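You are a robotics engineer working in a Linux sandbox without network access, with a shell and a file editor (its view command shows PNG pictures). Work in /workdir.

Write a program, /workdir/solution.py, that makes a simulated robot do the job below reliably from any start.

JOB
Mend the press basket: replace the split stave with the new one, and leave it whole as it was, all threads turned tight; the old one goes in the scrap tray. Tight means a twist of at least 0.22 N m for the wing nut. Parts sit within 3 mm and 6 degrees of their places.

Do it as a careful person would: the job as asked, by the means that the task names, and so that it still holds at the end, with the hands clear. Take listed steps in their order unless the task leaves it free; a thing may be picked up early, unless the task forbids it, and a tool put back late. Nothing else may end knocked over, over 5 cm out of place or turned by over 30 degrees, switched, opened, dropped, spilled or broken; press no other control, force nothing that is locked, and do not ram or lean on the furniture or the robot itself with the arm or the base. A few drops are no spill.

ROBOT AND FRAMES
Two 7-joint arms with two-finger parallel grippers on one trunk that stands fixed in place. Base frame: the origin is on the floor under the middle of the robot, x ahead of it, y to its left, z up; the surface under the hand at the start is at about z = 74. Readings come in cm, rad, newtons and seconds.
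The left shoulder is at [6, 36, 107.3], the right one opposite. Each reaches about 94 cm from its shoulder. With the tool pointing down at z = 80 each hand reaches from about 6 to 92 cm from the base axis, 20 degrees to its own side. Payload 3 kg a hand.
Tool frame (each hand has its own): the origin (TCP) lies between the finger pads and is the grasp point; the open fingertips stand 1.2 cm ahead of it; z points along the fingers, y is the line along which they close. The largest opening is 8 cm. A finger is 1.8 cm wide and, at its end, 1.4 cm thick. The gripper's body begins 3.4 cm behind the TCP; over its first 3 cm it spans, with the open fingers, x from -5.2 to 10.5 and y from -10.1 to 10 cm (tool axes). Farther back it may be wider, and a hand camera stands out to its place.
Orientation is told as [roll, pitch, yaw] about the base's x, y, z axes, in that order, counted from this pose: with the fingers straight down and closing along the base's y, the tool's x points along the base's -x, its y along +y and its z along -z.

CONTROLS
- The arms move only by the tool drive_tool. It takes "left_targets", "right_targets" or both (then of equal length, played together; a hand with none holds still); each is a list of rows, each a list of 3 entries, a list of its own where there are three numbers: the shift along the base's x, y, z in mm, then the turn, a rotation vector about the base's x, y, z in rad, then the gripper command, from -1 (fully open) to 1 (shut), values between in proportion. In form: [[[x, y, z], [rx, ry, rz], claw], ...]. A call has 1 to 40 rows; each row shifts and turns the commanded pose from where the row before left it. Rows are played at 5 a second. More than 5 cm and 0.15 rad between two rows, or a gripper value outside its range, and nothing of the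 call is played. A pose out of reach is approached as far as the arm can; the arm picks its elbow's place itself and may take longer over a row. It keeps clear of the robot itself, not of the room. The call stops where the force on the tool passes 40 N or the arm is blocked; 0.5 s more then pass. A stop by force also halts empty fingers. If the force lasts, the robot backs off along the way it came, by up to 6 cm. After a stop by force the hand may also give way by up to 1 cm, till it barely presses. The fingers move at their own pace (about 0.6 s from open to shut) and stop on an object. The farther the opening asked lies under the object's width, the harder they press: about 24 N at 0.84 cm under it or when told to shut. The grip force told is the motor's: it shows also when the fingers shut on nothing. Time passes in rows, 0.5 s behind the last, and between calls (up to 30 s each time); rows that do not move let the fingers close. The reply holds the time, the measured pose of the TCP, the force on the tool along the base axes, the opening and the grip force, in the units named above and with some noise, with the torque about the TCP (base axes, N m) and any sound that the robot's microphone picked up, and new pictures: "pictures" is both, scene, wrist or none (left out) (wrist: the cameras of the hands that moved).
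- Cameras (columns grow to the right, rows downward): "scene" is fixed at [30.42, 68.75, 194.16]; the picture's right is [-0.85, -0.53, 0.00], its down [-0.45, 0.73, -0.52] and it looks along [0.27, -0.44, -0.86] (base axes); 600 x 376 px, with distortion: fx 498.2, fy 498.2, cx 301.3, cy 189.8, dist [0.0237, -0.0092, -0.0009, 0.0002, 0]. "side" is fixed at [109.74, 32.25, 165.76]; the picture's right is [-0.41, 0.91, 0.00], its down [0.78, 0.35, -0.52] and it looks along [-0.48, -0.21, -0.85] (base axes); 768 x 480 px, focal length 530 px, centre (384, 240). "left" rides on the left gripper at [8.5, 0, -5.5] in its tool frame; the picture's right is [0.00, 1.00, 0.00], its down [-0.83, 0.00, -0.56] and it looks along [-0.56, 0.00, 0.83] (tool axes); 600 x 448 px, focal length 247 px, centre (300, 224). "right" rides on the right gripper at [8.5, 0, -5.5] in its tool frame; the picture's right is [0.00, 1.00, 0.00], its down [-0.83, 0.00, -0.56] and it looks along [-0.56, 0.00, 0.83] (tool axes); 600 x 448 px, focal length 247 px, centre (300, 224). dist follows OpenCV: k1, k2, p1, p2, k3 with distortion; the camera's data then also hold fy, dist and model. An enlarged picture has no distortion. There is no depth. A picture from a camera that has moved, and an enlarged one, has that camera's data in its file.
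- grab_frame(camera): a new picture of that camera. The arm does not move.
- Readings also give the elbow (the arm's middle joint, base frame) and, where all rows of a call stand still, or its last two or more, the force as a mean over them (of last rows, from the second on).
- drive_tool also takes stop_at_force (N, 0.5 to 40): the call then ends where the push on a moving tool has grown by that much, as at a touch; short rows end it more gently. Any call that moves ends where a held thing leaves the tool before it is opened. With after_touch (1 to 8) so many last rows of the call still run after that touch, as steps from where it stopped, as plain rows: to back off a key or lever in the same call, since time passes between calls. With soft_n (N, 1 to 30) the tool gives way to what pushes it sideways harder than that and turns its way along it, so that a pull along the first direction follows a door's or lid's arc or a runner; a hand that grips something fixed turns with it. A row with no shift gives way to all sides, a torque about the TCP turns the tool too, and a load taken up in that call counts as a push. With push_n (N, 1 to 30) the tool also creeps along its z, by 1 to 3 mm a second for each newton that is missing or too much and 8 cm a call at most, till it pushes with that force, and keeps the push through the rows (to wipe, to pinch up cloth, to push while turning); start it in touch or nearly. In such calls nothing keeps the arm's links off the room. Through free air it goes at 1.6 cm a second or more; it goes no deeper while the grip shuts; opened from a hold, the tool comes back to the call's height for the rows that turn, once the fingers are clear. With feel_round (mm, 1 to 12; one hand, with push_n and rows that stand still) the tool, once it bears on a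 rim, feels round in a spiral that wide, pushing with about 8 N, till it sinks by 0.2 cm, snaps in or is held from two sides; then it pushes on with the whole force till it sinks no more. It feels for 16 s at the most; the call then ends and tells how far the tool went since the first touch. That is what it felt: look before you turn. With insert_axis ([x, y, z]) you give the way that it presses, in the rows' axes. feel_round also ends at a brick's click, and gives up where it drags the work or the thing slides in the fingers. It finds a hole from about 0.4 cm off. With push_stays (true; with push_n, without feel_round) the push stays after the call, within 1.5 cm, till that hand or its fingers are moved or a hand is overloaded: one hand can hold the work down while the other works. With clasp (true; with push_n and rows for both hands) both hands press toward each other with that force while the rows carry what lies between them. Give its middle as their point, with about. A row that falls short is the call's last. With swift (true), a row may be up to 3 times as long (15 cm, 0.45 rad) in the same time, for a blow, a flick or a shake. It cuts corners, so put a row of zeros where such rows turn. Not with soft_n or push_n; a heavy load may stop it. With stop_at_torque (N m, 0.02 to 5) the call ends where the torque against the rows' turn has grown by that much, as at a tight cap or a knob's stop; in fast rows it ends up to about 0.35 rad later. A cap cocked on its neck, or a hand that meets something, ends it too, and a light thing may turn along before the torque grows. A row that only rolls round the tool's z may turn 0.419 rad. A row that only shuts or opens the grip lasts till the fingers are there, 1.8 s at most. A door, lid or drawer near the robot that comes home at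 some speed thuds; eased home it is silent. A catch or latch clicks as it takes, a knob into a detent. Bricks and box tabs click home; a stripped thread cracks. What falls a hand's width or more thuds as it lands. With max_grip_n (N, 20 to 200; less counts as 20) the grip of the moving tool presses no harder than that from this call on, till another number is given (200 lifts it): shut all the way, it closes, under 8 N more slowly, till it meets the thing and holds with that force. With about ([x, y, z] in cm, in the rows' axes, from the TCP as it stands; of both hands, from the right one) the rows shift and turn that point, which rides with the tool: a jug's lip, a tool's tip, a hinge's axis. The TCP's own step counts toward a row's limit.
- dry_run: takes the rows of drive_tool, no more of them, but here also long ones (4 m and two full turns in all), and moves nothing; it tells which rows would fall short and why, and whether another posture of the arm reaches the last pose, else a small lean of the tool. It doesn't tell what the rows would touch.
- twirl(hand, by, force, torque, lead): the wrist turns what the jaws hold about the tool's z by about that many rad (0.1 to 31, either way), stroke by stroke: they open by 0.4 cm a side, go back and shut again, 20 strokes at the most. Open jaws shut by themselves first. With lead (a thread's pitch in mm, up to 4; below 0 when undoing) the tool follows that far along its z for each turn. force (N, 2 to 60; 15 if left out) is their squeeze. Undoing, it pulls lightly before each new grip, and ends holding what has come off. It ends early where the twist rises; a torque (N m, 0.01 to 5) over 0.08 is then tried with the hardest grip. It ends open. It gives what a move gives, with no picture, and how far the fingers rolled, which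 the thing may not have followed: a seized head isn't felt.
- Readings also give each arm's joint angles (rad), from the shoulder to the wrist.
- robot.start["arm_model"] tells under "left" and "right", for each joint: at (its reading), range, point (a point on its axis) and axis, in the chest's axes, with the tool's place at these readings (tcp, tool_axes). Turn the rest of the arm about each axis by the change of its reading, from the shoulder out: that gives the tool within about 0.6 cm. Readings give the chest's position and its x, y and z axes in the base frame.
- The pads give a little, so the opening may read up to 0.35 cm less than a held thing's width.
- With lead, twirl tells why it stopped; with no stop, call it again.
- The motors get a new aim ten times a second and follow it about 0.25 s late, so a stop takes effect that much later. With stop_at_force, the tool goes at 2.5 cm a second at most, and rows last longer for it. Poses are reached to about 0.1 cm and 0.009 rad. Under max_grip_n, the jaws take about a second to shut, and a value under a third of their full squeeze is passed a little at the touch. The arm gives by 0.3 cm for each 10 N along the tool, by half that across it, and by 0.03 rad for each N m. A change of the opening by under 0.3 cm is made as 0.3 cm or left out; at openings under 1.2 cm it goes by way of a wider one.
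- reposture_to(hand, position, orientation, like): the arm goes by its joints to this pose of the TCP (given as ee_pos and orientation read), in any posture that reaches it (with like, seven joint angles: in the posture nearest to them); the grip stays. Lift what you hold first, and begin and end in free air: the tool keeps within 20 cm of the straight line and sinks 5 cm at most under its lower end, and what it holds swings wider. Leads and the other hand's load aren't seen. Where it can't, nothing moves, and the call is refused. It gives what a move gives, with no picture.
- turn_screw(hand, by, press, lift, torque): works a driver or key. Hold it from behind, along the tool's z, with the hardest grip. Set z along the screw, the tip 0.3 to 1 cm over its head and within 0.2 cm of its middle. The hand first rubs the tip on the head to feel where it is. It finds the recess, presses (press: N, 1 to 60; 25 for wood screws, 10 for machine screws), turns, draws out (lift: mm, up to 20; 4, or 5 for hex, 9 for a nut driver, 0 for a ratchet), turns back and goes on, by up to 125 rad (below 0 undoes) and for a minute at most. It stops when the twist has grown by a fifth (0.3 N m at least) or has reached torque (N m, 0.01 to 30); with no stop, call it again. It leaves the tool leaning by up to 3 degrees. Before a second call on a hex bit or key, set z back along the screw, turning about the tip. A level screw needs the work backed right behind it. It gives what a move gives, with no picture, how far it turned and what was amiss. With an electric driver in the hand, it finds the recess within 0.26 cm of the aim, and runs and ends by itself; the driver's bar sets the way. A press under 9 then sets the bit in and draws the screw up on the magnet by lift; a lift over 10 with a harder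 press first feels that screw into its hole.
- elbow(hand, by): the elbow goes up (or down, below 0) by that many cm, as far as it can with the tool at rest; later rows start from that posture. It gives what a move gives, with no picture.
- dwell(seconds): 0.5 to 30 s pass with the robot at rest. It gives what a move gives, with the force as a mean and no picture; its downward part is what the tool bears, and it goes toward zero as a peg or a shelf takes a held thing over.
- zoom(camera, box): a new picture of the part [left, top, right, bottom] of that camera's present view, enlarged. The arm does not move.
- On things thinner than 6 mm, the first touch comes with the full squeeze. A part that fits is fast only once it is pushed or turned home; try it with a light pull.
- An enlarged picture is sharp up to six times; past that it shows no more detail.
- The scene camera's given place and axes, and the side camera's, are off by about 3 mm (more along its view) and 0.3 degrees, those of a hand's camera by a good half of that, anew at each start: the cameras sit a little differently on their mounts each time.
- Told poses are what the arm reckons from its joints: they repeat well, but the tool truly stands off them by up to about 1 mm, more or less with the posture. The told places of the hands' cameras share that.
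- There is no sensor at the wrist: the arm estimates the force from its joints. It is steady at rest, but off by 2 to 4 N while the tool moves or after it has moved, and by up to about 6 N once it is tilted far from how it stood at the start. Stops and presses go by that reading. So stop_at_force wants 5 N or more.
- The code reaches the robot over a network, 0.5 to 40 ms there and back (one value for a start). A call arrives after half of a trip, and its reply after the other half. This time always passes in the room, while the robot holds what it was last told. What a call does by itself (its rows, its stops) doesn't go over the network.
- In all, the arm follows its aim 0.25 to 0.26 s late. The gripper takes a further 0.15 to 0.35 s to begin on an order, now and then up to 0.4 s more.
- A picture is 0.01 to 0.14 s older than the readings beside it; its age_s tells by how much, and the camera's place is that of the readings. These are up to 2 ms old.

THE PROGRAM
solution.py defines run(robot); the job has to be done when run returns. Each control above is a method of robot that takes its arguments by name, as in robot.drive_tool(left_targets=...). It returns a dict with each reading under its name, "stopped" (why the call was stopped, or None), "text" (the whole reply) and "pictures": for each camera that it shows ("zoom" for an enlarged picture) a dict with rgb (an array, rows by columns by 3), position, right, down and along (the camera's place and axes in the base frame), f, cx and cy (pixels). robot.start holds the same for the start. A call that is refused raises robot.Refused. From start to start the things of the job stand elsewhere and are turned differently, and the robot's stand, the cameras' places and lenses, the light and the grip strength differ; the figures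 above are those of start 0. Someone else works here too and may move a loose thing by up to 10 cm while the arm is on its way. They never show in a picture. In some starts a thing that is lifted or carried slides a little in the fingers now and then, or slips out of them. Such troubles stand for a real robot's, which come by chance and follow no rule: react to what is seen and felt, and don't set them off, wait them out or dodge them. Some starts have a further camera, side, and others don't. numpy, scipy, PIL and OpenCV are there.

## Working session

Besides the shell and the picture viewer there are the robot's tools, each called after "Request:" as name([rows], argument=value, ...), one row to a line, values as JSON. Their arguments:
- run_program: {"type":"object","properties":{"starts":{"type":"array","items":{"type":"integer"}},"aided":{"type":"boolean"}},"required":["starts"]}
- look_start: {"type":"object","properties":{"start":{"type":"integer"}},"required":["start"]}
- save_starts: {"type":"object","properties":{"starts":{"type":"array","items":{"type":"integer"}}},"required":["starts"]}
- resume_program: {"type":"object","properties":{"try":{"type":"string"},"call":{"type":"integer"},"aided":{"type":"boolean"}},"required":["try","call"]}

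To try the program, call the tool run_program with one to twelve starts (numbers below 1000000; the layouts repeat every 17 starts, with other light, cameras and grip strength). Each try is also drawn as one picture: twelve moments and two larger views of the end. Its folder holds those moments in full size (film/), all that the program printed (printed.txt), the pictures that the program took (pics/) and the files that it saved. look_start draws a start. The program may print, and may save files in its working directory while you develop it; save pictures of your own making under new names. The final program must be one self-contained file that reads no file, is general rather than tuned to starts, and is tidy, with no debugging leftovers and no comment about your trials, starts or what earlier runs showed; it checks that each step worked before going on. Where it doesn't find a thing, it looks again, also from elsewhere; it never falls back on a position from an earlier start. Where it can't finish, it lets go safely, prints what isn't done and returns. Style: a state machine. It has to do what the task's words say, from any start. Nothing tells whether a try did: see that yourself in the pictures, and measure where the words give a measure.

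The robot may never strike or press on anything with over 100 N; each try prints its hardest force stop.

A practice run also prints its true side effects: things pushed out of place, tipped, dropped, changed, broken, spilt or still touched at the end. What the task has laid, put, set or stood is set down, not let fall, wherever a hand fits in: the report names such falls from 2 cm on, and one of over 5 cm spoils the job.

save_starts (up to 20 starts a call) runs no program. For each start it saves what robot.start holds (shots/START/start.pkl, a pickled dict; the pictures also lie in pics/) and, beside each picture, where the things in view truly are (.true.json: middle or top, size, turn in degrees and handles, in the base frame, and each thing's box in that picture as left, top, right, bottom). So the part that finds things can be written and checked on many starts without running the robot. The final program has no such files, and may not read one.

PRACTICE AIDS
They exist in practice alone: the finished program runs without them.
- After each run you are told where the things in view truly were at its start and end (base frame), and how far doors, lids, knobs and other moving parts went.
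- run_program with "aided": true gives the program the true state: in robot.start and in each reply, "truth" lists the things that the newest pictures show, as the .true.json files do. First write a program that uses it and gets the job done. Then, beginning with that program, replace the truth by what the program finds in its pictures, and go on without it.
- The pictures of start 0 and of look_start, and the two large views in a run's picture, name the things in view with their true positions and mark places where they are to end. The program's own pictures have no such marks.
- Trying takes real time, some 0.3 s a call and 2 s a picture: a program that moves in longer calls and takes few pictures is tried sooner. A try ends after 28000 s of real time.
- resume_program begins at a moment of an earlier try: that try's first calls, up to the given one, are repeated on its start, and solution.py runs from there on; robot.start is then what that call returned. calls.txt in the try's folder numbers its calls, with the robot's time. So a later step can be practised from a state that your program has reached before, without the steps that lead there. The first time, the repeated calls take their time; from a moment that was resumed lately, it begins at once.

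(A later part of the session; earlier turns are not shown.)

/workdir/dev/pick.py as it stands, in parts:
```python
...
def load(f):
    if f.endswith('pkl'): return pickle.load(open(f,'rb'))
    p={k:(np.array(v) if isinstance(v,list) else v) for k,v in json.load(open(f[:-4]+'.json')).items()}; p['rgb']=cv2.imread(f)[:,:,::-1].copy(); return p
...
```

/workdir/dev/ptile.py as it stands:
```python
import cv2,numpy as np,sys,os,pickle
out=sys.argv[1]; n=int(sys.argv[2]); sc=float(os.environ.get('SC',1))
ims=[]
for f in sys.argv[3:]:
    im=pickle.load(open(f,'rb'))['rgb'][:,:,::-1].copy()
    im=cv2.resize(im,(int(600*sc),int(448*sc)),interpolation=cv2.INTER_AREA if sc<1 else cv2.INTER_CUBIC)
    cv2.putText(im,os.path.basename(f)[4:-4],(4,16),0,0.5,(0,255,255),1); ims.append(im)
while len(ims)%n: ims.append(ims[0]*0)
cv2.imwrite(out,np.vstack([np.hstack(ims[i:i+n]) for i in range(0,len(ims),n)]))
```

View /workdir/start0/pics/000_scene.png

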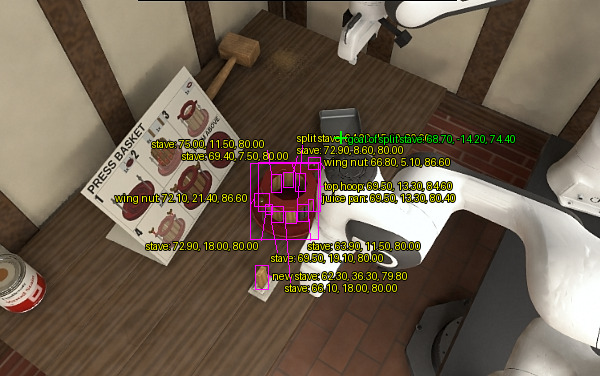

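```bash
cd /workdir; cat dev/d1.py dev/summ.py dev/rect.py; python dev/summ.py; ls runs/007_start7 runs/008_start6; SC=0.66 python dev/ptile.py dev/t.png 4 runs/008_start[0-7]/pic_*surveyL.pkl runs/008_start[0-7]/pic_*surveyR.pkl
```

```text
exec(open('dev/dims.py').read())
def nut(p):
    w=[(p['x%d'%i],p['z%d'%i]) for i in range(8)]
    so=[np.vstack([circle(p['r'],z) for z in (0,p['h'])])]+[np.array([[s*x,y*p['t'],z] for x,z in w for y in (-1,1)]) for s in (-1,1)]
    return so,[(circle(p['bore'],p['h'],16),Z)]
par=dict(r=.9,h=1.2,t=.23,bore=.43)
for i,(x,z) in enumerate([(.72,.2),(1.26,.33),(2.1,1.2),(2.1,2.1),(1.8,2.4),(1.18,2.33),(.72,1.22),(.72,.7)]): par['x%d'%i]=x; par['z%d'%i]=z
vs=[View(load(f'runs/003_start7/pics/{n:03d}_zoom.png')) for n in (5,8,12,16)]
pose=upright([62.8,18.7,85.4],math.radians(-95))
so,mk=nut(par); f=fit_shape(vs,Shape(so,.12,'brass',mk),pose,(.3,.3,0,0,0,.1),.4,mount_slack=(.2,.2,.2,.004,.004,.004)); print(f.support,f.mount,f.pose.p)
def nut(p):
    w=[(p['x%d'%i],p['z%d'%i]) for i in range(7)]
    so=[np.vstack([circle(p['r'],z) for z in (0,p['h'])])]+[np.array([[s*x,y*p['t'],z] for x,z in w for y in (-1,1)]) for s in (-1,1)]
    return so,[(circle(p['bore'],p['h'],16),Z)]
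p,m,ims,sh=fit_dims(nut,par,[k for k in par if k not in('x7','z7','x0')],[[vs,f.pose,(.3,.3,0,0,0,.1),[]]],f.mount,.12,'brass',rounds=(.1,.1,.06,.06,.04,.04))
def hoop(p):
    so=ring([decagon(p['o'],0),decagon(p['o'],p['h']),decagon(p['i'],p['h']),decagon(p['i'],0)])
    so+=[block((p['e']-6.9)/2,p['w'],p['h']-p['t'],p['h'],(s*(p['e']+6.9)/2,0)) for s in (-1,1)]
    return so,[(circle(p['hole'],p['h'],16,(s*p['rod'],0)),Z) for s in (-1,1)]
par=dict(o=6.95,i=4.6,h=1.6,e=9.7,w=1.1,t=.55,hole=.61,rod=8.6)
R7='runs/007_start7/'
g=[[[View(load(f'runs/002_start7/pics/{n:03d}_zoom.png')) for n in (10,13,16,19)],upright([62.02,10.13,83.8],math.radians(-95)),(.3,.3,0,0,0,.1),[]],
   [[View(load(R7+n)) for n in ('pic_027_hoop.pkl','pic_029_hoopat.pkl')],upright([62.0,10.1,83.8],math.radians(-96)),(.3,.3,0,0,0,.1),[]],
   [[View(load(R7+n)) for n in ('pic_009_rod.pkl','pic_011_rod.pkl')],upright([62.0,10.15,83.8],math.radians(-95)),(.3,.3,0,0,0,.1),[]],
   [[View(load(R7+n)) for n in ('pic_050_hooptable.pkl',)],upright([67.7,57.5,74],math.radians(-95)),(.3,.3,0,0,0,.1),[]]]
p,m,ims2,sh=fit_dims(hoop,par,list(par),g,m,.3,'red')
tile(ims[:3]+ims2[:2]+ims2[5:6]+ims2[6:],3,sc=.85)
import json,glob,pickle
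for s in sorted(map(int,[p.split('/')[1] for p in glob.glob('shots/*')])):
    d=pickle.load(open(f'shots/{s}/start.pkl','rb'))
    T={}
    for f in glob.glob(f'shots/{s}/pics/*.true.json'):
        for t in json.load(open(f))['things']:
            T[(t['name'],tuple(t.get('centre',t.get('top'))))]=t
    print('== start',s,list(d['pictures']),'L',d['left_ee_pos'],d['left_orientation'],'R',d['right_ee_pos'],d['right_orientation'],'chest',d['chest position'])
    n=0
    for k,t in sorted(T.items()):
        if k[0]=='stave': n+=1; continue
        print('   ',k,t['size'],t['yaw'],t.get('foot_top_z'))
    print('    staves',n)
import pickle,cv2,numpy as np,sys
def proj(pic,P):
    d=P-pic['position']; z=d@pic['along']; x=(d@pic['right'])/z; y=(d@pic['down'])/z
    if 'dist' in pic:
        k1,k2,p1,p2,k3=pic['dist']; r2=x*x+y*y; s=1+k1*r2+k2*r2*r2+k3*r2**3
        x,y=x*s+2*p1*x*y+p2*(r2+2*x*x),y*s+p1*(r2+2*y*y)+2*p2*x*y
    u=pic['cx']+pic['f']*x; v=pic['cy']+pic.get('fy',pic['f'])*y
    u[z<1]=-10
    return u.astype('f4'),v.astype('f4')
ims=[]
for s in range(17):
    d=pickle.load(open(f'shots/{s}/start.pkl','rb'))
    X,Y=np.meshgrid(np.arange(130,20,-0.4),np.arange(100,-70,-0.4),indexing='ij')
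    P=np.stack([X,Y,X*0+74],-1)
    im=None
    for c in sys.argv[1:]:
        p=d['pictures'][c]; u,v=proj(p,P); w=cv2.remap(p['rgb'][:,:,::-1],u,v,cv2.INTER_LINEAR)
        if im is None: im=w
        else: m=im.sum(2)==0; im[m]=w[m]
    for x in (40,60,80,100): cv2.line(im,(0,int((130-x)/.4)),(8,int((130-x)/.4)),(0,255,255))
    for y in (-60,-40,-20,0,20,40,60,80): cv2.line(im,(int((100-y)/.4),267),(int((100-y)/.4),275),(0,255,255),2 if y==0 else 1)
    cv2.putText(im,str(s),(5,25),0,0.9,(0,255,255),2); ims.append(im)
    from scipy.spatial.transform import Rotation as Rot
    o=[]
    for h in ('left','right'):
        R=Rot.from_euler('xyz',d[h+'_orientation']).as_matrix()@np.diag([-1,1,-1.]); p=d['pictures'][h]
        o.append((((p['position']-d[h+'_ee_pos'])@R).round(2).tolist(),(p['along']@R).round(3).tolist(),p['f'],'dist' in p))
    print(s,o[0],o[1][2],d['pictures']['scene']['position'],d['pictures']['scene']['f'],d['pictures']['scene'].get('model'))
while len(ims)%4: ims.append(ims[0]*0)
cv2.imwrite('dev/t.png',np.vstack([np.hstack(ims[i:i+4]) for i in range(0,len(ims),4)]))
== start 0 ['scene', 'right', 'left', 'side'] L [44.52, 34.31, 110.97] [0.0, -0.002, 0.0] R [66.6, -16.05, 110.16] [0.0, 0.0, 0.0] chest [-0.0, 0.0, 107.3]
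    ('basket scrap', (68.7, -14.2, 74.4)) [17.4, 11.4] -53.0 None
    ('juice pan', (69.5, 13.3, 80.4)) [21.2, 21.2, 12.8] -108.0 [74.0, 86.8]
    ('new stave', (62.3, 36.3, 79.8)) [2.7, 1.2, 10.0] -88.0 [74.8, 84.8]
    ('split stave', (64.0, 15.1, 80.0)) [2.7, 1.2, 10.0] -108.0 [75.0, 85.0]
    ('top hoop', (69.5, 13.3, 84.6)) [19.4, 13.9, 1.6] -108.0 [83.8, 85.4]
    ('wing nut', (66.8, 5.1, 86.6)) [4.2, 1.8, 2.4] -108.0 [85.4, 87.8]
    ('wing nut', (72.1, 21.4, 86.6)) [4.2, 1.8, 2.4] -108.0 [85.4, 87.8]
    staves 9
== start 1 ['scene', 'right', 'left', 'side'] L [59.88, 30.24, 111.14] [0.0, 0.0, -0.002] R [49.67, -16.3, 114.22] [0.0, 0.002, 0.0] chest [-0.01, 0.01, 107.29]
    ('basket scrap', (64.7, -25.3, 74.4)) [17.4, 11.4] -91.0 None
    ('juice pan', (43.8, 2.7, 80.4)) [21.2, 21.2, 12.8] -64.0 [74.0, 86.8]
    ('new stave', (53.0, 23.0, 79.8)) [2.7, 1.2, 10.0] -101.0 [74.8, 84.8]
    ('split stave', (38.6, 0.2, 80.0)) [2.7, 1.2, 10.0] -64.0 [75.0, 85.0]
    ('top hoop', (43.8, 2.7, 84.6)) [19.4, 13.9, 1.6] -64.0 [83.8, 85.4]
    ('wing nut', (40.1, 10.5, 86.6)) [4.2, 1.8, 2.4] -64.0 [85.4, 87.8]
    ('wing nut', (47.5, -5.1, 86.6)) [4.2, 1.8, 2.4] -64.0 [85.4, 87.8]
    staves 9
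== start 2 ['scene', 'right', 'left', 'side'] L [49.26, 29.23, 111.39] [0.0, 0.0, 0.0] R [60.82, -11.53, 106.25] [-0.002, 0.0, 0.0] chest [-0.0, -0.02, 107.3]
    ('basket scrap', (64.2, -16.3, 74.4)) [17.4, 11.4] -86.0 None
    ('juice pan', (65.0, 11.4, 80.4)) [21.2, 21.2, 12.8] -48.0 [74.0, 86.8]
    ('new stave', (48.9, 36.1, 79.8)) [2.7, 1.2, 10.0] -99.0 [74.8, 84.8]
    ('split stave', (60.7, 7.5, 80.0)) [2.7, 1.2, 10.0] -48.0 [75.0, 85.0]
    ('top hoop', (65.0, 11.4, 84.6)) [19.4, 13.9, 1.6] -48.0 [83.8, 85.4]
    ('wing nut', (59.2, 17.8, 86.6)) [4.2, 1.8, 2.4] -48.0 [85.4, 87.8]
    ('wing nut', (70.8, 5.1, 86.6)) [4.2, 1.8, 2.4] -48.0 [85.4, 87.8]
    staves 9
== start 3 ['scene', 'right', 'left', 'side'] L [56.59, 37.28, 110.48] [0.0, 0.0, -0.002] R [55.18, -14.75, 106.57] [0.0, 0.0, 0.0] chest [-0.01, 0.0, 107.29]
    ('basket scrap', (76.3, -13.1, 74.4)) [17.4, 11.4] -100.0 None
    ('juice pan', (67.6, 12.5, 80.4)) [21.2, 21.2, 12.8] -94.0 [74.0, 86.8]
    ('new stave', (66.6, 33.2, 79.8)) [2.7, 1.2, 10.0] -87.0 [74.8, 84.8]
    ('split stave', (61.8, 13.0, 80.0)) [2.7, 1.2, 10.0] -94.0 [75.0, 85.0]
    ('top hoop', (67.6, 12.5, 84.6)) [19.4, 13.9, 1.6] -94.0 [83.8, 85.4]
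    ('wing nut', (67.0, 3.9, 86.6)) [4.2, 1.8, 2.4] -94.0 [85.4, 87.8]
    ('wing nut', (68.3, 21.1, 86.6)) [4.2, 1.8, 2.4] -94.0 [85.4, 87.8]
    staves 9
== start 4 ['scene', 'right', 'left', 'side'] L [43.25, 28.1, 114.47] [0.0, 0.0, 0.0] R [40.81, -4.76, 108.43] [0.0, 0.002, -0.001] chest [0.01, 0.0, 107.31]
    ('basket scrap', (78.8, -11.0, 74.4)) [17.4, 11.4] -57.0 None
    ('juice pan', (78.7, 18.0, 80.4)) [21.2, 21.2, 12.8] -76.0 [74.0, 86.8]
    ('new stave', (82.4, 39.5, 79.8)) [2.7, 1.2, 10.0] -87.0 [74.8, 84.8]
    ('split stave', (73.1, 16.6, 80.0)) [2.7, 1.2, 10.0] -76.0 [75.0, 85.0]
    ('top hoop', (78.7, 18.0, 84.6)) [19.4, 13.9, 1.6] -76.0 [83.8, 85.4]
    ('wing nut', (76.7, 26.3, 86.6)) [4.2, 1.8, 2.4] -76.0 [85.4, 87.8]
    ('wing nut', (80.7, 9.6, 86.6)) [4.2, 1.8, 2.4] -76.0 [85.4, 87.8]
    staves 9
== start 5 ['scene', 'right', 'left', 'side'] L [59.19, 32.44, 107.62] [0.0, 0.0, 0.002] R [50.06, -18.57, 105.46] [0.0, 0.0, 0.0] chest [0.02, 0.0, 107.31]
    ('basket scrap', (67.5, -25.8, 74.4)) [17.4, 11.4] -105.0 None
    ('juice pan', (72.2, 3.3, 80.4)) [21.2, 21.2, 12.8] -121.0 [74.0, 86.8]
    ('new stave', (52.3, 20.8, 79.8)) [2.7, 1.2, 10.0] -88.0 [74.8, 84.8]
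    ('split stave', (67.2, 6.3, 80.0)) [2.7, 1.2, 10.0] -121.0 [75.0, 85.0]
    ('top hoop', (72.2, 3.3, 84.6)) [19.4, 13.9, 1.6] -121.0 [83.8, 85.4]
    ('wing nut', (67.8, -4.0, 86.6)) [4.2, 1.8, 2.4] -121.0 [85.4, 87.8]
    ('wing nut', (76.6, 10.7, 86.6)) [4.2, 1.8, 2.4] -121.0 [85.4, 87.8]
    staves 9
== start 6 ['scene', 'right', 'left', 'side'] L [55.41, 12.48, 109.12] [0.0, 0.0, 0.0] R [45.63, -29.43, 111.35] [0.0, 0.0, 0.0] chest [0.01, 0.01, 107.29]
    ('basket scrap', (79.6, -34.4, 74.4)) [17.4, 11.4] -117.0 None
    ('juice pan', (74.3, -4.2, 80.4)) [21.2, 21.2, 12.8] -119.0 [74.0, 86.8]
    ('new stave', (73.8, 20.8, 79.8)) [2.7, 1.2, 10.0] -50.0 [74.8, 84.8]
    ('split stave', (69.3, -1.4, 80.0)) [2.7, 1.2, 10.0] -119.0 [75.0, 85.0]
    ('top hoop', (74.3, -4.2, 84.6)) [19.4, 13.9, 1.6] -119.0 [83.8, 85.4]
    ('wing nut', (70.2, -11.7, 86.6)) [4.2, 1.8, 2.4] -119.0 [85.4, 87.8]
    ('wing nut', (78.5, 3.3, 86.6)) [4.2, 1.8, 2.4] -119.0 [85.4, 87.8]
    staves 9
== start 7 ['scene', 'right', 'left', 'side'] L [60.94, 33.84, 107.08] [0.0, 0.0, 0.0] R [67.3, -18.63, 106.64] [0.0, 0.0, 0.0] chest [-0.0, 0.02, 107.28]
    ('basket scrap', (60.6, -19.7, 74.4)) [17.4, 11.4] -94.0 None
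    ('juice pan', (62.0, 10.1, 80.4)) [21.2, 21.2, 12.8] -95.0 [74.0, 86.8]
    ('new stave', (45.6, 29.2, 79.8)) [2.7, 1.2, 10.0] -81.0 [74.8, 84.8]
    ('split stave', (56.2, 10.7, 80.0)) [2.7, 1.2, 10.0] -95.0 [75.0, 85.0]
    ('top hoop', (62.0, 10.1, 84.6)) [19.4, 13.9, 1.6] -95.0 [83.8, 85.4]
    ('wing nut', (61.2, 1.6, 86.6)) [4.2, 1.8, 2.4] -95.0 [85.4, 87.8]
    ('wing nut', (62.8, 18.7, 86.6)) [4.2, 1.8, 2.4] -95.0 [85.4, 87.8]
    staves 9
== start 8 ['scene', 'right', 'left', 'side'] L [46.49, 35.4, 106.69] [0.0, 0.0, 0.0] R [40.6, -6.04, 107.48] [0.0, -0.002, 0.002] chest [-0.01, -0.0, 107.31]
    ('basket scrap', (75.9, -16.8, 74.4)) [17.4, 11.4] -100.0 None
    ('juice pan', (70.9, 18.2, 80.4)) [21.2, 21.2, 12.8] -79.0 [74.0, 86.8]
    ('new stave', (62.7, 37.9, 79.8)) [2.7, 1.2, 10.0] -61.0 [74.8, 84.8]
    ('split stave', (65.2, 17.1, 80.0)) [2.7, 1.2, 10.0] -79.0 [75.0, 85.0]
    ('top hoop', (70.9, 18.2, 84.6)) [19.4, 13.9, 1.6] -79.0 [83.8, 85.4]
    ('wing nut', (69.3, 26.6, 86.6)) [4.2, 1.8, 2.4] -79.0 [85.4, 87.8]
    ('wing nut', (72.6, 9.7, 86.6)) [4.2, 1.8, 2.4] -79.0 [85.4, 87.8]
    staves 9
== start 9 ['scene', 'right', 'left', 'side'] L [58.01, 30.8, 106.81] [0.0, 0.0, 0.0] R [56.38, -19.95, 112.56] [0.0, 0.0, 0.0] chest [-0.02, -0.01, 107.31]
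    ('basket scrap', (66.4, -27.3, 74.4)) [17.4, 11.4] -71.0 None
    ('juice pan', (65.9, 4.9, 80.4)) [21.2, 21.2, 12.8] -83.0 [74.0, 86.8]
    ('new stave', (64.2, 22.9, 79.8)) [2.7, 1.2, 10.0] -113.0 [74.8, 84.8]
    ('split stave', (60.1, 4.2, 80.0)) [2.7, 1.2, 10.0] -83.0 [75.0, 85.0]
    ('top hoop', (65.9, 4.9, 84.6)) [19.4, 13.9, 1.6] -83.0 [83.8, 85.4]
    ('wing nut', (64.9, 13.4, 86.6)) [4.2, 1.8, 2.4] -83.0 [85.4, 87.8]
    ('wing nut', (66.9, -3.7, 86.6)) [4.2, 1.8, 2.4] -83.0 [85.4, 87.8]
    staves 9
== start 10 ['scene', 'right', 'left', 'side'] L [61.38, 22.16, 111.56] [0.0, 0.0, 0.002] R [59.82, -27.79, 105.91] [0.0, 0.002, 0.0] chest [-0.02, -0.0, 107.31]
    ('basket scrap', (74.9, -25.5, 74.4)) [17.4, 11.4] -119.0 None
    ('juice pan', (69.7, 1.0, 80.4)) [21.2, 21.2, 12.8] -93.0 [74.0, 86.8]
    ('new stave', (66.7, 27.0, 79.8)) [2.7, 1.2, 10.0] -114.0 [74.8, 84.8]
    ('split stave', (63.9, 1.3, 80.0)) [2.7, 1.2, 10.0] -93.0 [75.0, 85.0]
    ('top hoop', (69.7, 1.0, 84.6)) [19.4, 13.9, 1.6] -93.0 [83.8, 85.4]
    ('wing nut', (69.3, -7.5, 86.6)) [4.2, 1.8, 2.4] -93.0 [85.4, 87.8]
    ('wing nut', (70.2, 9.6, 86.6)) [4.2, 1.8, 2.4] -93.0 [85.4, 87.8]
    staves 9
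== start 11 ['scene', 'right', 'left', 'side'] L [48.55, 17.85, 111.12] [0.0, 0.0, 0.0] R [54.22, -22.12, 115.89] [0.0, 0.002, 0.0] chest [-0.0, 0.01, 107.29]
    ('basket scrap', (73.3, -26.9, 74.4)) [17.4, 11.4] -98.0 None
    ('juice pan', (60.1, 5.6, 80.4)) [21.2, 21.2, 12.8] -91.0 [74.0, 86.8]
    ('new stave', (49.5, 26.4, 79.8)) [2.7, 1.2, 10.0] -59.0 [74.8, 84.8]
    ('split stave', (54.3, 5.8, 80.0)) [2.7, 1.2, 10.0] -91.0 [75.0, 85.0]
    ('top hoop', (60.1, 5.6, 84.6)) [19.4, 13.9, 1.6] -91.0 [83.8, 85.4]
    ('wing nut', (59.9, -3.0, 86.6)) [4.2, 1.8, 2.4] -91.0 [85.4, 87.8]
    ('wing nut', (60.3, 14.2, 86.6)) [4.2, 1.8, 2.4] -91.0 [85.4, 87.8]
    staves 9
== start 12 ['scene', 'right', 'left', 'side'] L [56.83, 39.82, 115.13] [0.0, 0.0, -0.002] R [60.89, -12.64, 111.02] [0.0, 0.002, 0.001] chest [0.01, -0.01, 107.32]
    ('basket scrap', (46.3, -20.8, 74.4)) [17.4, 11.4] -83.0 None
    ('juice pan', (49.2, 14.0, 80.4)) [21.2, 21.2, 12.8] -85.0 [74.0, 86.8]
    ('new stave', (48.8, 32.9, 79.8)) [2.7, 1.2, 10.0] -73.0 [74.8, 84.8]
    ('split stave', (43.4, 13.5, 80.0)) [2.7, 1.2, 10.0] -85.0 [75.0, 85.0]
    ('top hoop', (49.2, 14.0, 84.6)) [19.4, 13.9, 1.6] -85.0 [83.8, 85.4]
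    ('wing nut', (48.5, 22.6, 86.6)) [4.2, 1.8, 2.4] -85.0 [85.4, 87.8]
    ('wing nut', (49.9, 5.4, 86.6)) [4.2, 1.8, 2.4] -85.0 [85.4, 87.8]
    staves 9
== start 13 ['scene', 'right', 'left', 'side'] L [61.97, 21.44, 114.39] [0.0, 0.0, 0.002] R [46.64, -27.36, 105.96] [0.0, 0.0, 0.0] chest [0.02, -0.0, 107.3]
    ('basket scrap', (82.5, -15.3, 74.4)) [17.4, 11.4] -118.0 None
    ('juice pan', (59.1, -1.3, 80.4)) [21.2, 21.2, 12.8] -92.0 [74.0, 86.8]
    ('new stave', (67.9, 24.6, 79.8)) [2.7, 1.2, 10.0] -87.0 [74.8, 84.8]
    ('split stave', (53.3, -1.2, 80.0)) [2.7, 1.2, 10.0] -92.0 [75.0, 85.0]
    ('top hoop', (59.1, -1.3, 84.6)) [19.4, 13.9, 1.6] -92.0 [83.8, 85.4]
    ('wing nut', (58.8, -9.9, 86.6)) [4.2, 1.8, 2.4] -92.0 [85.4, 87.8]
    ('wing nut', (59.3, 7.3, 86.6)) [4.2, 1.8, 2.4] -92.0 [85.4, 87.8]
    staves 9
== start 14 ['scene', 'right', 'left', 'side'] L [55.83, 22.0, 108.06] [0.0, 0.0, 0.0] R [51.89, -16.37, 109.64] [0.0, 0.0, -0.002] chest [-0.01, -0.0, 107.3]
    ('basket scrap', (87.7, -22.7, 74.4)) [17.4, 11.4] -72.0 None
    ('juice pan', (70.3, 7.2, 80.4)) [21.2, 21.2, 12.8] -75.0 [74.0, 86.8]
    ('new stave', (51.2, 20.8, 79.8)) [2.7, 1.2, 10.0] -102.0 [74.8, 84.8]
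    ('split stave', (64.7, 5.7, 80.0)) [2.7, 1.2, 10.0] -75.0 [75.0, 85.0]
    ('top hoop', (70.3, 7.2, 84.6)) [19.4, 13.9, 1.6] -75.0 [83.8, 85.4]
    ('wing nut', (68.0, 15.5, 86.6)) [4.2, 1.8, 2.4] -75.0 [85.4, 87.8]
    ('wing nut', (72.6, -1.1, 86.6)) [4.2, 1.8, 2.4] -75.0 [85.4, 87.8]
    staves 9
== start 15 ['scene', 'right', 'left', 'side'] L [53.57, 27.78, 113.06] [0.0, -0.002, 0.0] R [49.89, -12.2, 112.44] [0.0, 0.0, 0.0] chest [0.0, -0.01, 107.29]
    ('basket scrap', (81.9, -18.1, 74.4)) [17.4, 11.4] -94.0 None
    ('juice pan', (55.3, 8.1, 80.4)) [21.2, 21.2, 12.8] -76.0 [74.0, 86.8]
    ('new stave', (61.9, 33.1, 79.8)) [2.7, 1.2, 10.0] -58.0 [74.8, 84.8]
    ('split stave', (49.7, 6.7, 80.0)) [2.7, 1.2, 10.0] -76.0 [75.0, 85.0]
    ('top hoop', (55.3, 8.1, 84.6)) [19.4, 13.9, 1.6] -76.0 [83.8, 85.4]
    ('wing nut', (53.2, 16.4, 86.6)) [4.2, 1.8, 2.4] -76.0 [85.4, 87.8]
    ('wing nut', (57.5, -0.2, 86.6)) [4.2, 1.8, 2.4] -76.0 [85.4, 87.8]
    staves 9
== start 16 ['scene', 'right', 'left', 'side'] L [61.59, 28.82, 109.18] [0.001, 0.0, 0.0] R [66.94, -19.28, 109.17] [0.0, 0.0, 0.002] chest [-0.01, 0.0, 107.28]
    ('basket scrap', (65.2, -31.0, 74.4)) [17.4, 11.4] -81.0 None
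    ('juice pan', (71.4, 4.9, 80.4)) [21.2, 21.2, 12.8] -79.0 [74.0, 86.8]
    ('new stave', (60.0, 23.9, 79.8)) [2.7, 1.2, 10.0] -101.0 [74.8, 84.8]
    ('split stave', (65.7, 3.8, 80.0)) [2.7, 1.2, 10.0] -79.0 [75.0, 85.0]
    ('top hoop', (71.4, 4.9, 84.6)) [19.4, 13.9, 1.6] -79.0 [83.8, 85.4]
    ('wing nut', (69.8, 13.3, 86.6)) [4.2, 1.8, 2.4] -79.0 [85.4, 87.8]
    ('wing nut', (73.0, -3.5, 86.6)) [4.2, 1.8, 2.4] -79.0 [85.4, 87.8]
    staves 9
runs/007_start7:
calls.txt
film
film.png
log.txt
pic_003_nutheld.pkl
pic_006_nuttable.pkl
pic_009_rod.pkl
pic_011_rod.pkl
pic_021_nutheld.pkl
pic_024_nuttable.pkl
pic_027_hoop.pkl
pic_029_hoopat.pkl
pic_031_hoopgrip.pkl
pic_033_hooplift.pkl
pic_035_hooplift.pkl
pic_037_hooplift.pkl
pic_039_hooplift.pkl
pic_041_hooplifted.pkl
pic_044_under.pkl
pic_046_under.pkl
pic_050_hooptable.pkl
pic_052_open.pkl
pic_054_open.pkl
pic_057_stavegrip.pkl
pic_060_stavepull.pkl
pic_062_staveheld.pkl
pic_066_pocket.pkl
pic_068_pocket.pkl
pic_070_pocket.pkl
pics
printed.txt
solution.py

runs/008_start6:
calls.txt
film
film.png
log.txt
pic_003_surveyL.pkl
pic_004_surveyR.pkl
pic_005_surveyzoom.pkl
pic_008_cal.pkl
pic_010_cal.pkl
pic_012_cal.pkl
pic_015_new.pkl
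pic_017_newabove.pkl
pic_019_newgrip.pkl
pic_021_newlift.pkl
pic_023_newheld.pkl
pic_027_layabove.pkl
pic_030_lay.pkl
pic_032_lay.pkl
pic_034_lay.pkl
pic_036_lay.pkl
pic_038_lay.pkl
pic_040_laid.pkl
pics
printed.txt
solution.py
```

View /workdir/dev/t.png

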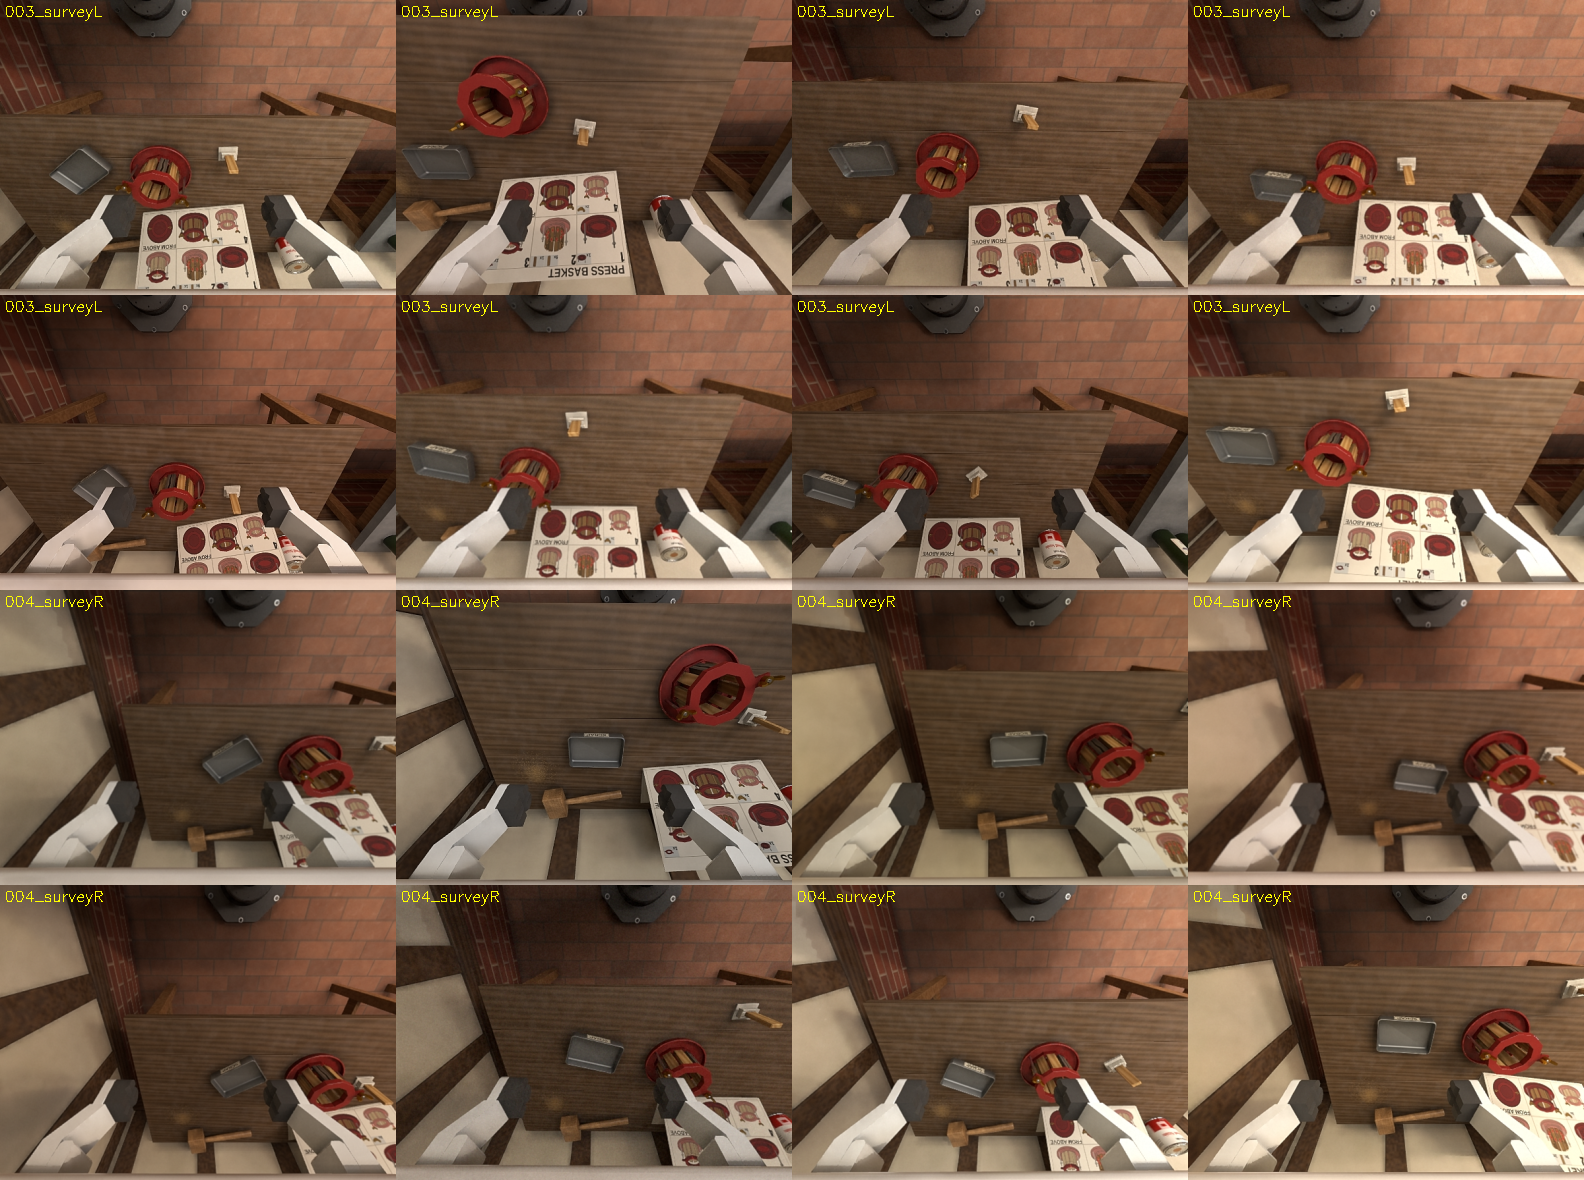

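```bash
cd /workdir; SC=0.66 python dev/ptile.py dev/t.png 4 runs/007_start7/pic_0{03,06,09,11,27,29,37,41,44,50,52,54,57,62,66,68}*.pkl;  SC=0.66 python dev/ptile.py dev/t2.png 4 runs/008_start6/pic_0{05,08,10,12,15,17,19,23,27,32,38,40}*.pkl runs/008_start0/pic*_{nut,nutat,new,newabove}.pkl
```

```text
(no output)
```

View /workdir/dev/t.png

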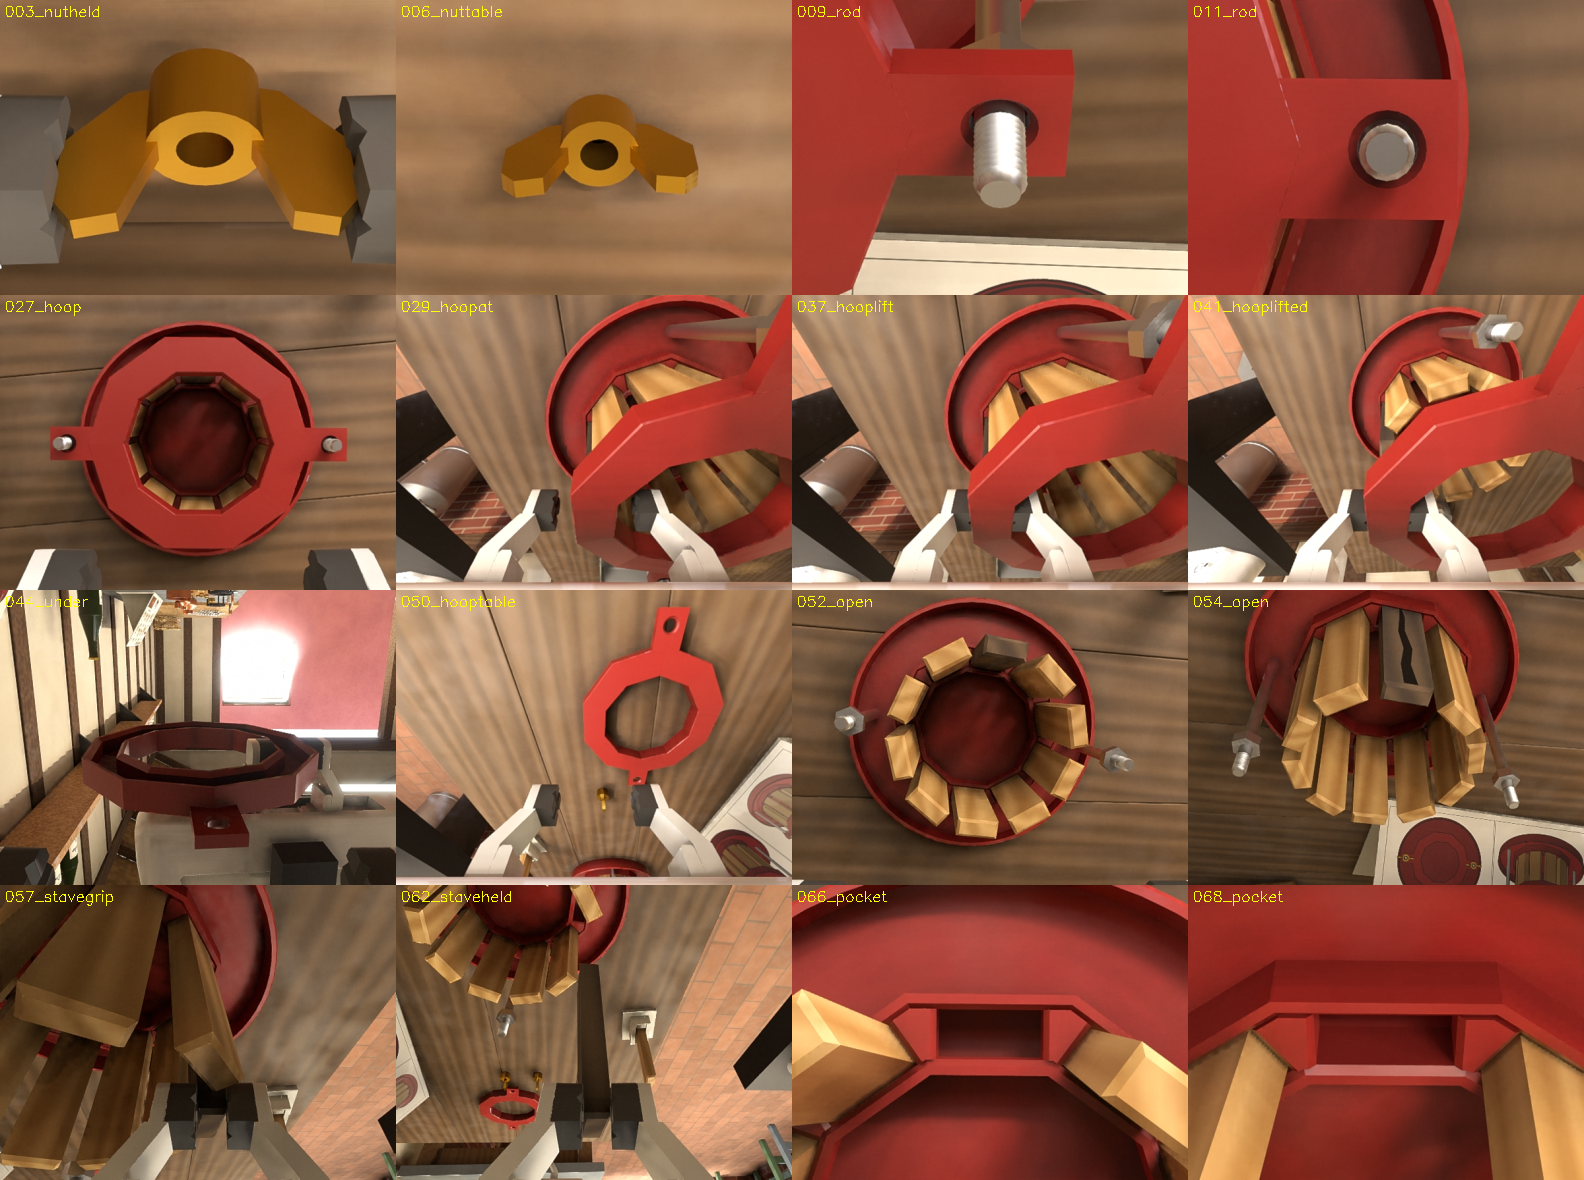

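View /workdir/dev/t2.png

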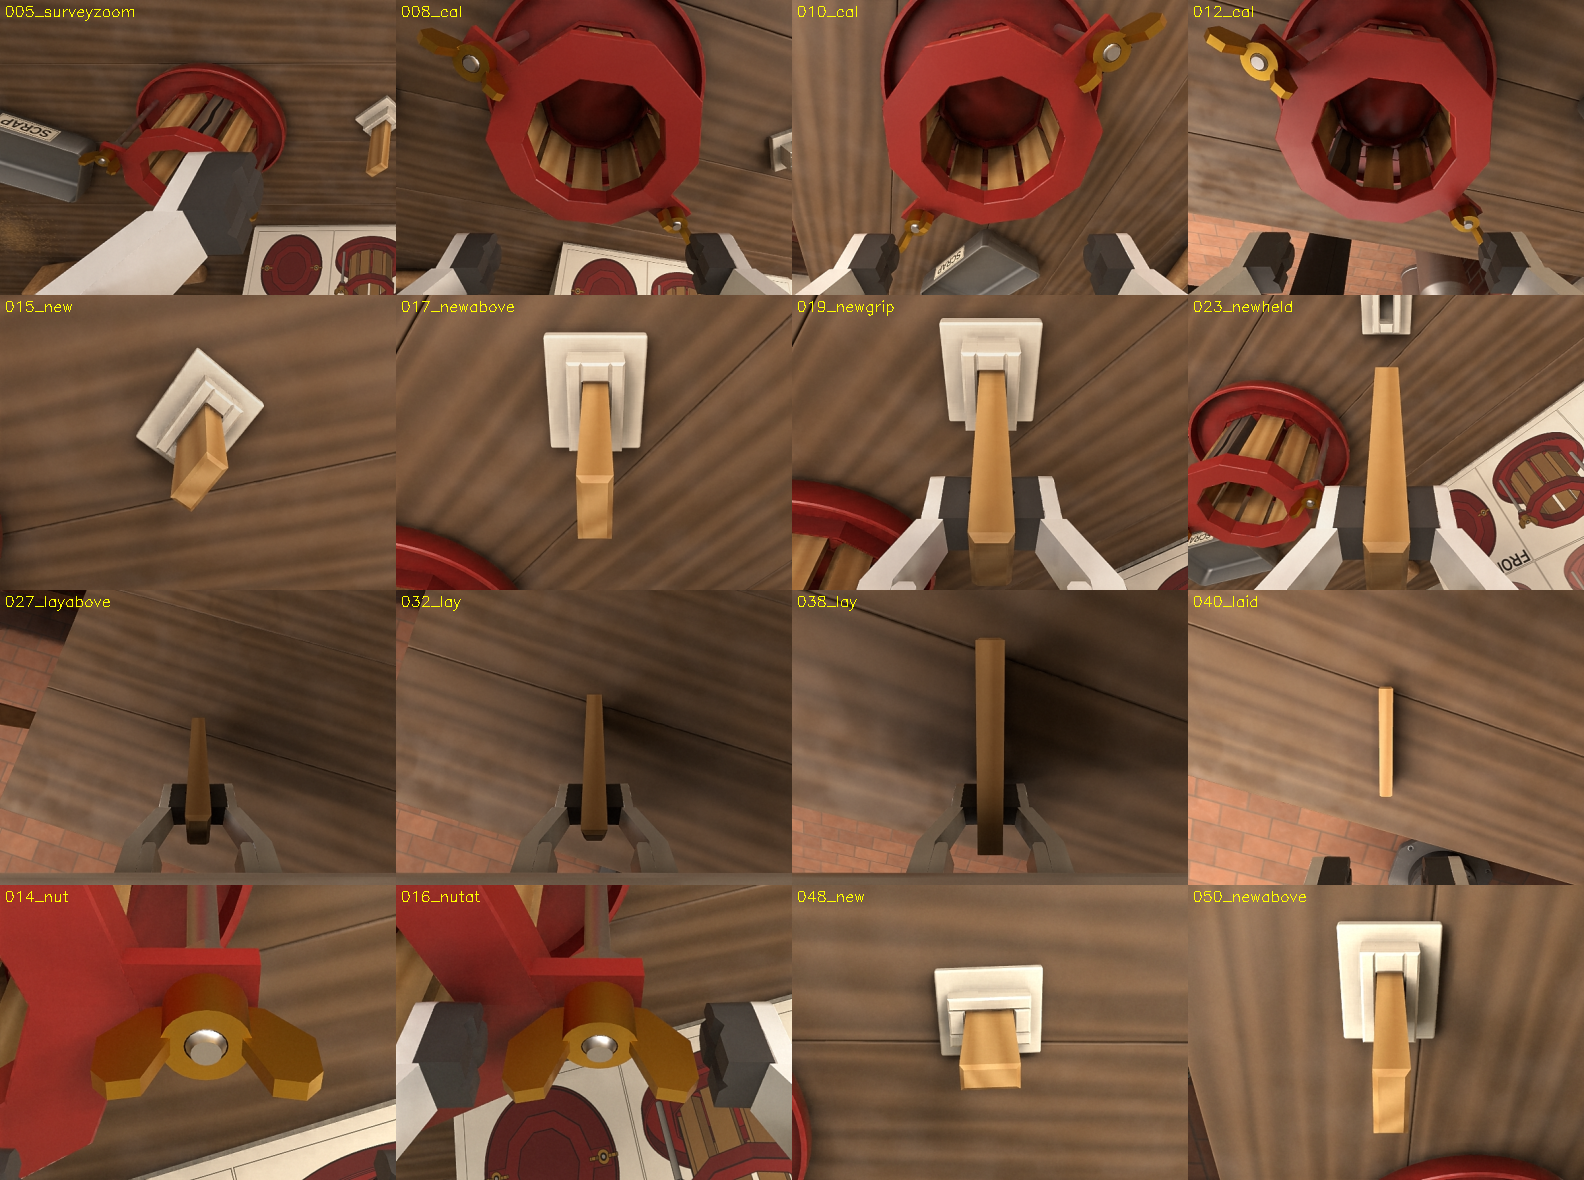

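```bash
cd /workdir; grep -v "^    " runs/008_start0/log.txt | cut -c1-150 | sed -n 9,42p | awk '{print $1,$4,$7,$10,$12,$13,$14,$16,$18}'; grep "wing nut" runs/008_start0/log.txt; cat runs/008_start0/printed.txt | head -40 | cut -c1-400; cat runs/008_start0/calls.txt | head -5
```

```text
#15 18.8 87.21] -0.312] [1.5, 0.2, 1.4] 0.01 5.4
#17 20.5 87.19] -0.316] [2.8, 2.6, 1.5] 0.08 4.14
#18 21.6 87.19] -0.276] [1.8, 2.5, 1.8] -0.2 4.14
#19 22.8 87.19] -0.239] [2.4, 3.6, 1.4] 0.05 4.14
#20 23.9 87.19] -0.195] [1.8, 3.7, 2.7] -0.11 4.14
#21 25.0 87.2] -0.155] [2.7, 5.0, 1.4] -0.09 4.14
#22 26.1 87.2] -0.114] [2.9, 4.6, 0.6] -0.09 4.14
#23 27.2 87.2] -0.078] [3.0, 3.7, 1.3] 0.02 4.14
#24 28.4 87.2] 0.227] [4.0, 5.1, 0.4] -0.07 4.14
#25 29.5 87.2] -0.072] [2.6, 4.0, -0.1] -0.05 4.14
#26 30.6 87.2] -0.115] [2.3, 3.6, 0.0] 0.09 4.14
#27 31.7 87.2] -0.152] [2.1, 4.1, 0.2] 0.14 4.14
#28 32.8 87.19] -0.192] [1.6, 3.8, 0.5] 0.13 4.14
#29 34.0 87.19] -0.232] [2.8, 3.0, -0.9] 0.07 4.14
#31 35.1 87.19] -0.274] [0.9, 2.4, 0.0] 0.17 4.14
#32 36.2 87.19] -0.309] [1.3, 3.8, 0.0] 0.22 4.14
#33 37.3 87.19] -0.351] [1.0, 5.1, -0.3] -0.09 4.14
#34 38.5 87.19] -0.393] [1.6, 4.3, 0.0] -0.13 4.14
#36 39.6 87.19] -0.428] [1.3, 3.2, 0.3] 0.11 4.14
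#37 40.7 87.18] -0.466] [1.3, 3.3, 0.7] 0.07 4.14
#38 41.9 87.18] -0.545] [2.7, 4.0, 1.5] 0.29 4.14
#39 43.0 87.19] -0.627] [2.7, 4.2, 0.8] 0.22 4.1
#41 44.1 87.19] -0.706] [3.2, 5.0, -0.5] 0.28 4.1
#42 45.2 87.21] -0.786] [3.2, 4.8, 0.1] 0.25 4.07
#43 46.4 87.22] -0.876] [2.8, 3.7, 0.1] -0.09 4.03
#44 47.5 87.24] -0.958] [1.0, 4.7, 0.7] -0.09 3.91
#46 49.9 99.22] -0.955] [0.3, 0.3, -0.3] -0.03 5.62
#47 52.2 99.97] 0.002] [1.4, -0.1, 0.1] -0.05 5.62
#49 56.0 89.99] -1.536] [1.6, -0.2, 1.0] 0.1 3.42
     wing nut [([72.1, 21.4, 86.6], -108.0, 0), ([66.8, 5.1, 86.6], -108.0, 0)]
     wing nut [([72.1, 21.5, 86.6], -105.0, 0), ([66.8, 5.1, 86.6], -108.0, 0)]
     wing nut [([72.1, 21.5, 86.6], -114.0, 0), ([66.8, 5.1, 86.6], -108.0, 0)]
     wing nut [([72.1, 21.4, 86.6], -121.0, 0), ([66.8, 5.1, 86.6], -108.0, 0)]
     wing nut [([72.1, 21.4, 86.6], -121.0, 0), ([66.8, 5.1, 86.6], -108.0, 0)]
1 1.3 s drive_tool
2 4.0 s drive_tool
3 4.0 s grab_frame
4 4.0 s grab_frame
5 4.1 s zoom
```

```bash
cd /workdir; python - <<'E'
import pickle,json
d=pickle.load(open('shots/0/start.pkl','rb'))
print(d.keys()); print(d['arm_model']['left']); print({k:(v if k!='rgb' else v.shape) for k,v in d['pictures']['left'].items()})
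t=json.load(open('shots/0/pics/000_side.true.json')); print(t.keys()); print([x for x in t['things'] if x['name']!='stave']); print({k:v for k,v in t.items() if k!='things'})
E
```

```text
dict_keys(['stopped', 'text', 'time_s', 'left_ee_pos', 'left_orientation', 'left_force', 'left_torque', 'left_grip_width', 'left_finger_force', 'left_joint angles', 'left_elbow', 'right_ee_pos', 'right_orientation', 'right_force', 'right_torque', 'right_grip_width', 'right_finger_force', 'right_joint angles', 'right_elbow', 'chest position', 'chest axes', 'pictures', 'arm_model'])
{'at': [0.03368, -0.5311, 0.00908, 2.4946, 0.00559, 1.17635, 0.03979], 'range': [[-2.86234, 2.86234], [-1.72788, 1.72788], [-2.86234, 2.86234], [0.10472, 3.03687], [-2.86234, 2.86234], [-0.57596, 3.12414], [-3.64774, 2.07694]], 'point': [[6.0, 36.0, 0.0], [6.0, 36.0, 0.0], [-10.0, 36.54, 27.25], [-2.89, 36.22, 31.42], [35.71, 34.65, 24.35], [35.71, 34.65, 24.35], [44.52, 34.3, 13.67]], 'axis': [[0.0, 0.0, -1.0], [0.0337, 0.9994, 0.0], [0.5062, -0.0171, -0.8622], [0.0415, 0.9991, 0.0046], [-0.9232, 0.0366, 0.3826], [0.0394, 0.9992, -0.0005], [-0.0018, 0.0006, 1.0]], 'slides': [False, False, False, False, False, False, False], 'tcp': [44.54, 34.29, 3.67], 'tool_axes': [[-1.0, -0.0005, -0.0018], [-0.0005, 1.0, -0.0006], [0.0018, -0.0006, -1.0]]}
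{'position': array([ 36.02,  34.42, 116.49]), 'right': array([ 4.e-04,  1.e+00, -7.e-04]), 'down': array([8.260e-01, 1.000e-04, 5.636e-01]), 'along': array([ 5.636e-01, -8.000e-04, -8.260e-01]), 'f': 247.3, 'cx': 300.0, 'cy': 224.0, 'age_s': 0.025, 'rgb': (448, 600, 3)}
dict_keys(['time_s', 'things'])
[{'name': 'juice pan', 'centre': [69.5, 13.3, 80.4], 'size': [21.2, 21.2, 12.8], 'yaw': -108.0, 'tilt': 0, 'foot_top_z': [74.0, 86.8], 'box': [324, 232, 436, 346]}, {'name': 'new stave', 'centre': [62.3, 36.3, 79.8], 'size': [2.7, 1.2, 10.0], 'yaw': -88.0, 'tilt': 0, 'foot_top_z': [74.8, 84.8], 'box': [501, 278, 527, 309]}, {'name': 'top hoop', 'centre': [69.5, 13.3, 84.6], 'size': [19.4, 13.9, 1.6], 'yaw': -108.0, 'tilt': 0, 'foot_top_z': [83.8, 85.4], 'box': [336, 231, 424, 307]}, {'name': 'wing nut', 'centre': [72.1, 21.4, 86.6], 'size': [4.2, 1.8, 2.4], 'yaw': -108.0, 'tilt': 0, 'foot_top_z': [85.4, 87.8], 'box': [408, 282, 429, 302]}, {'name': 'wing nut', 'centre': [66.8, 5.1, 86.6], 'size': [4.2, 1.8, 2.4], 'yaw': -108.0, 'tilt': 0, 'foot_top_z': [85.4, 87.8], 'box': [334, 223, 353, 242]}, {'name': 'split stave', 'centre': [64.0, 15.1, 80.0], 'size': [2.7, 1.2, 10.0], 'yaw': -108.0, 'tilt': 0, 'foot_top_z': [75.0, 85.0], 'box': [393, 251, 406, 276]}, {'name': 'basket scrap', 'top': [68.7, -14.2, 74.4], 'size': [17.4, 11.4], 'yaw': -53.0}]
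{'time_s': 0.0}
```

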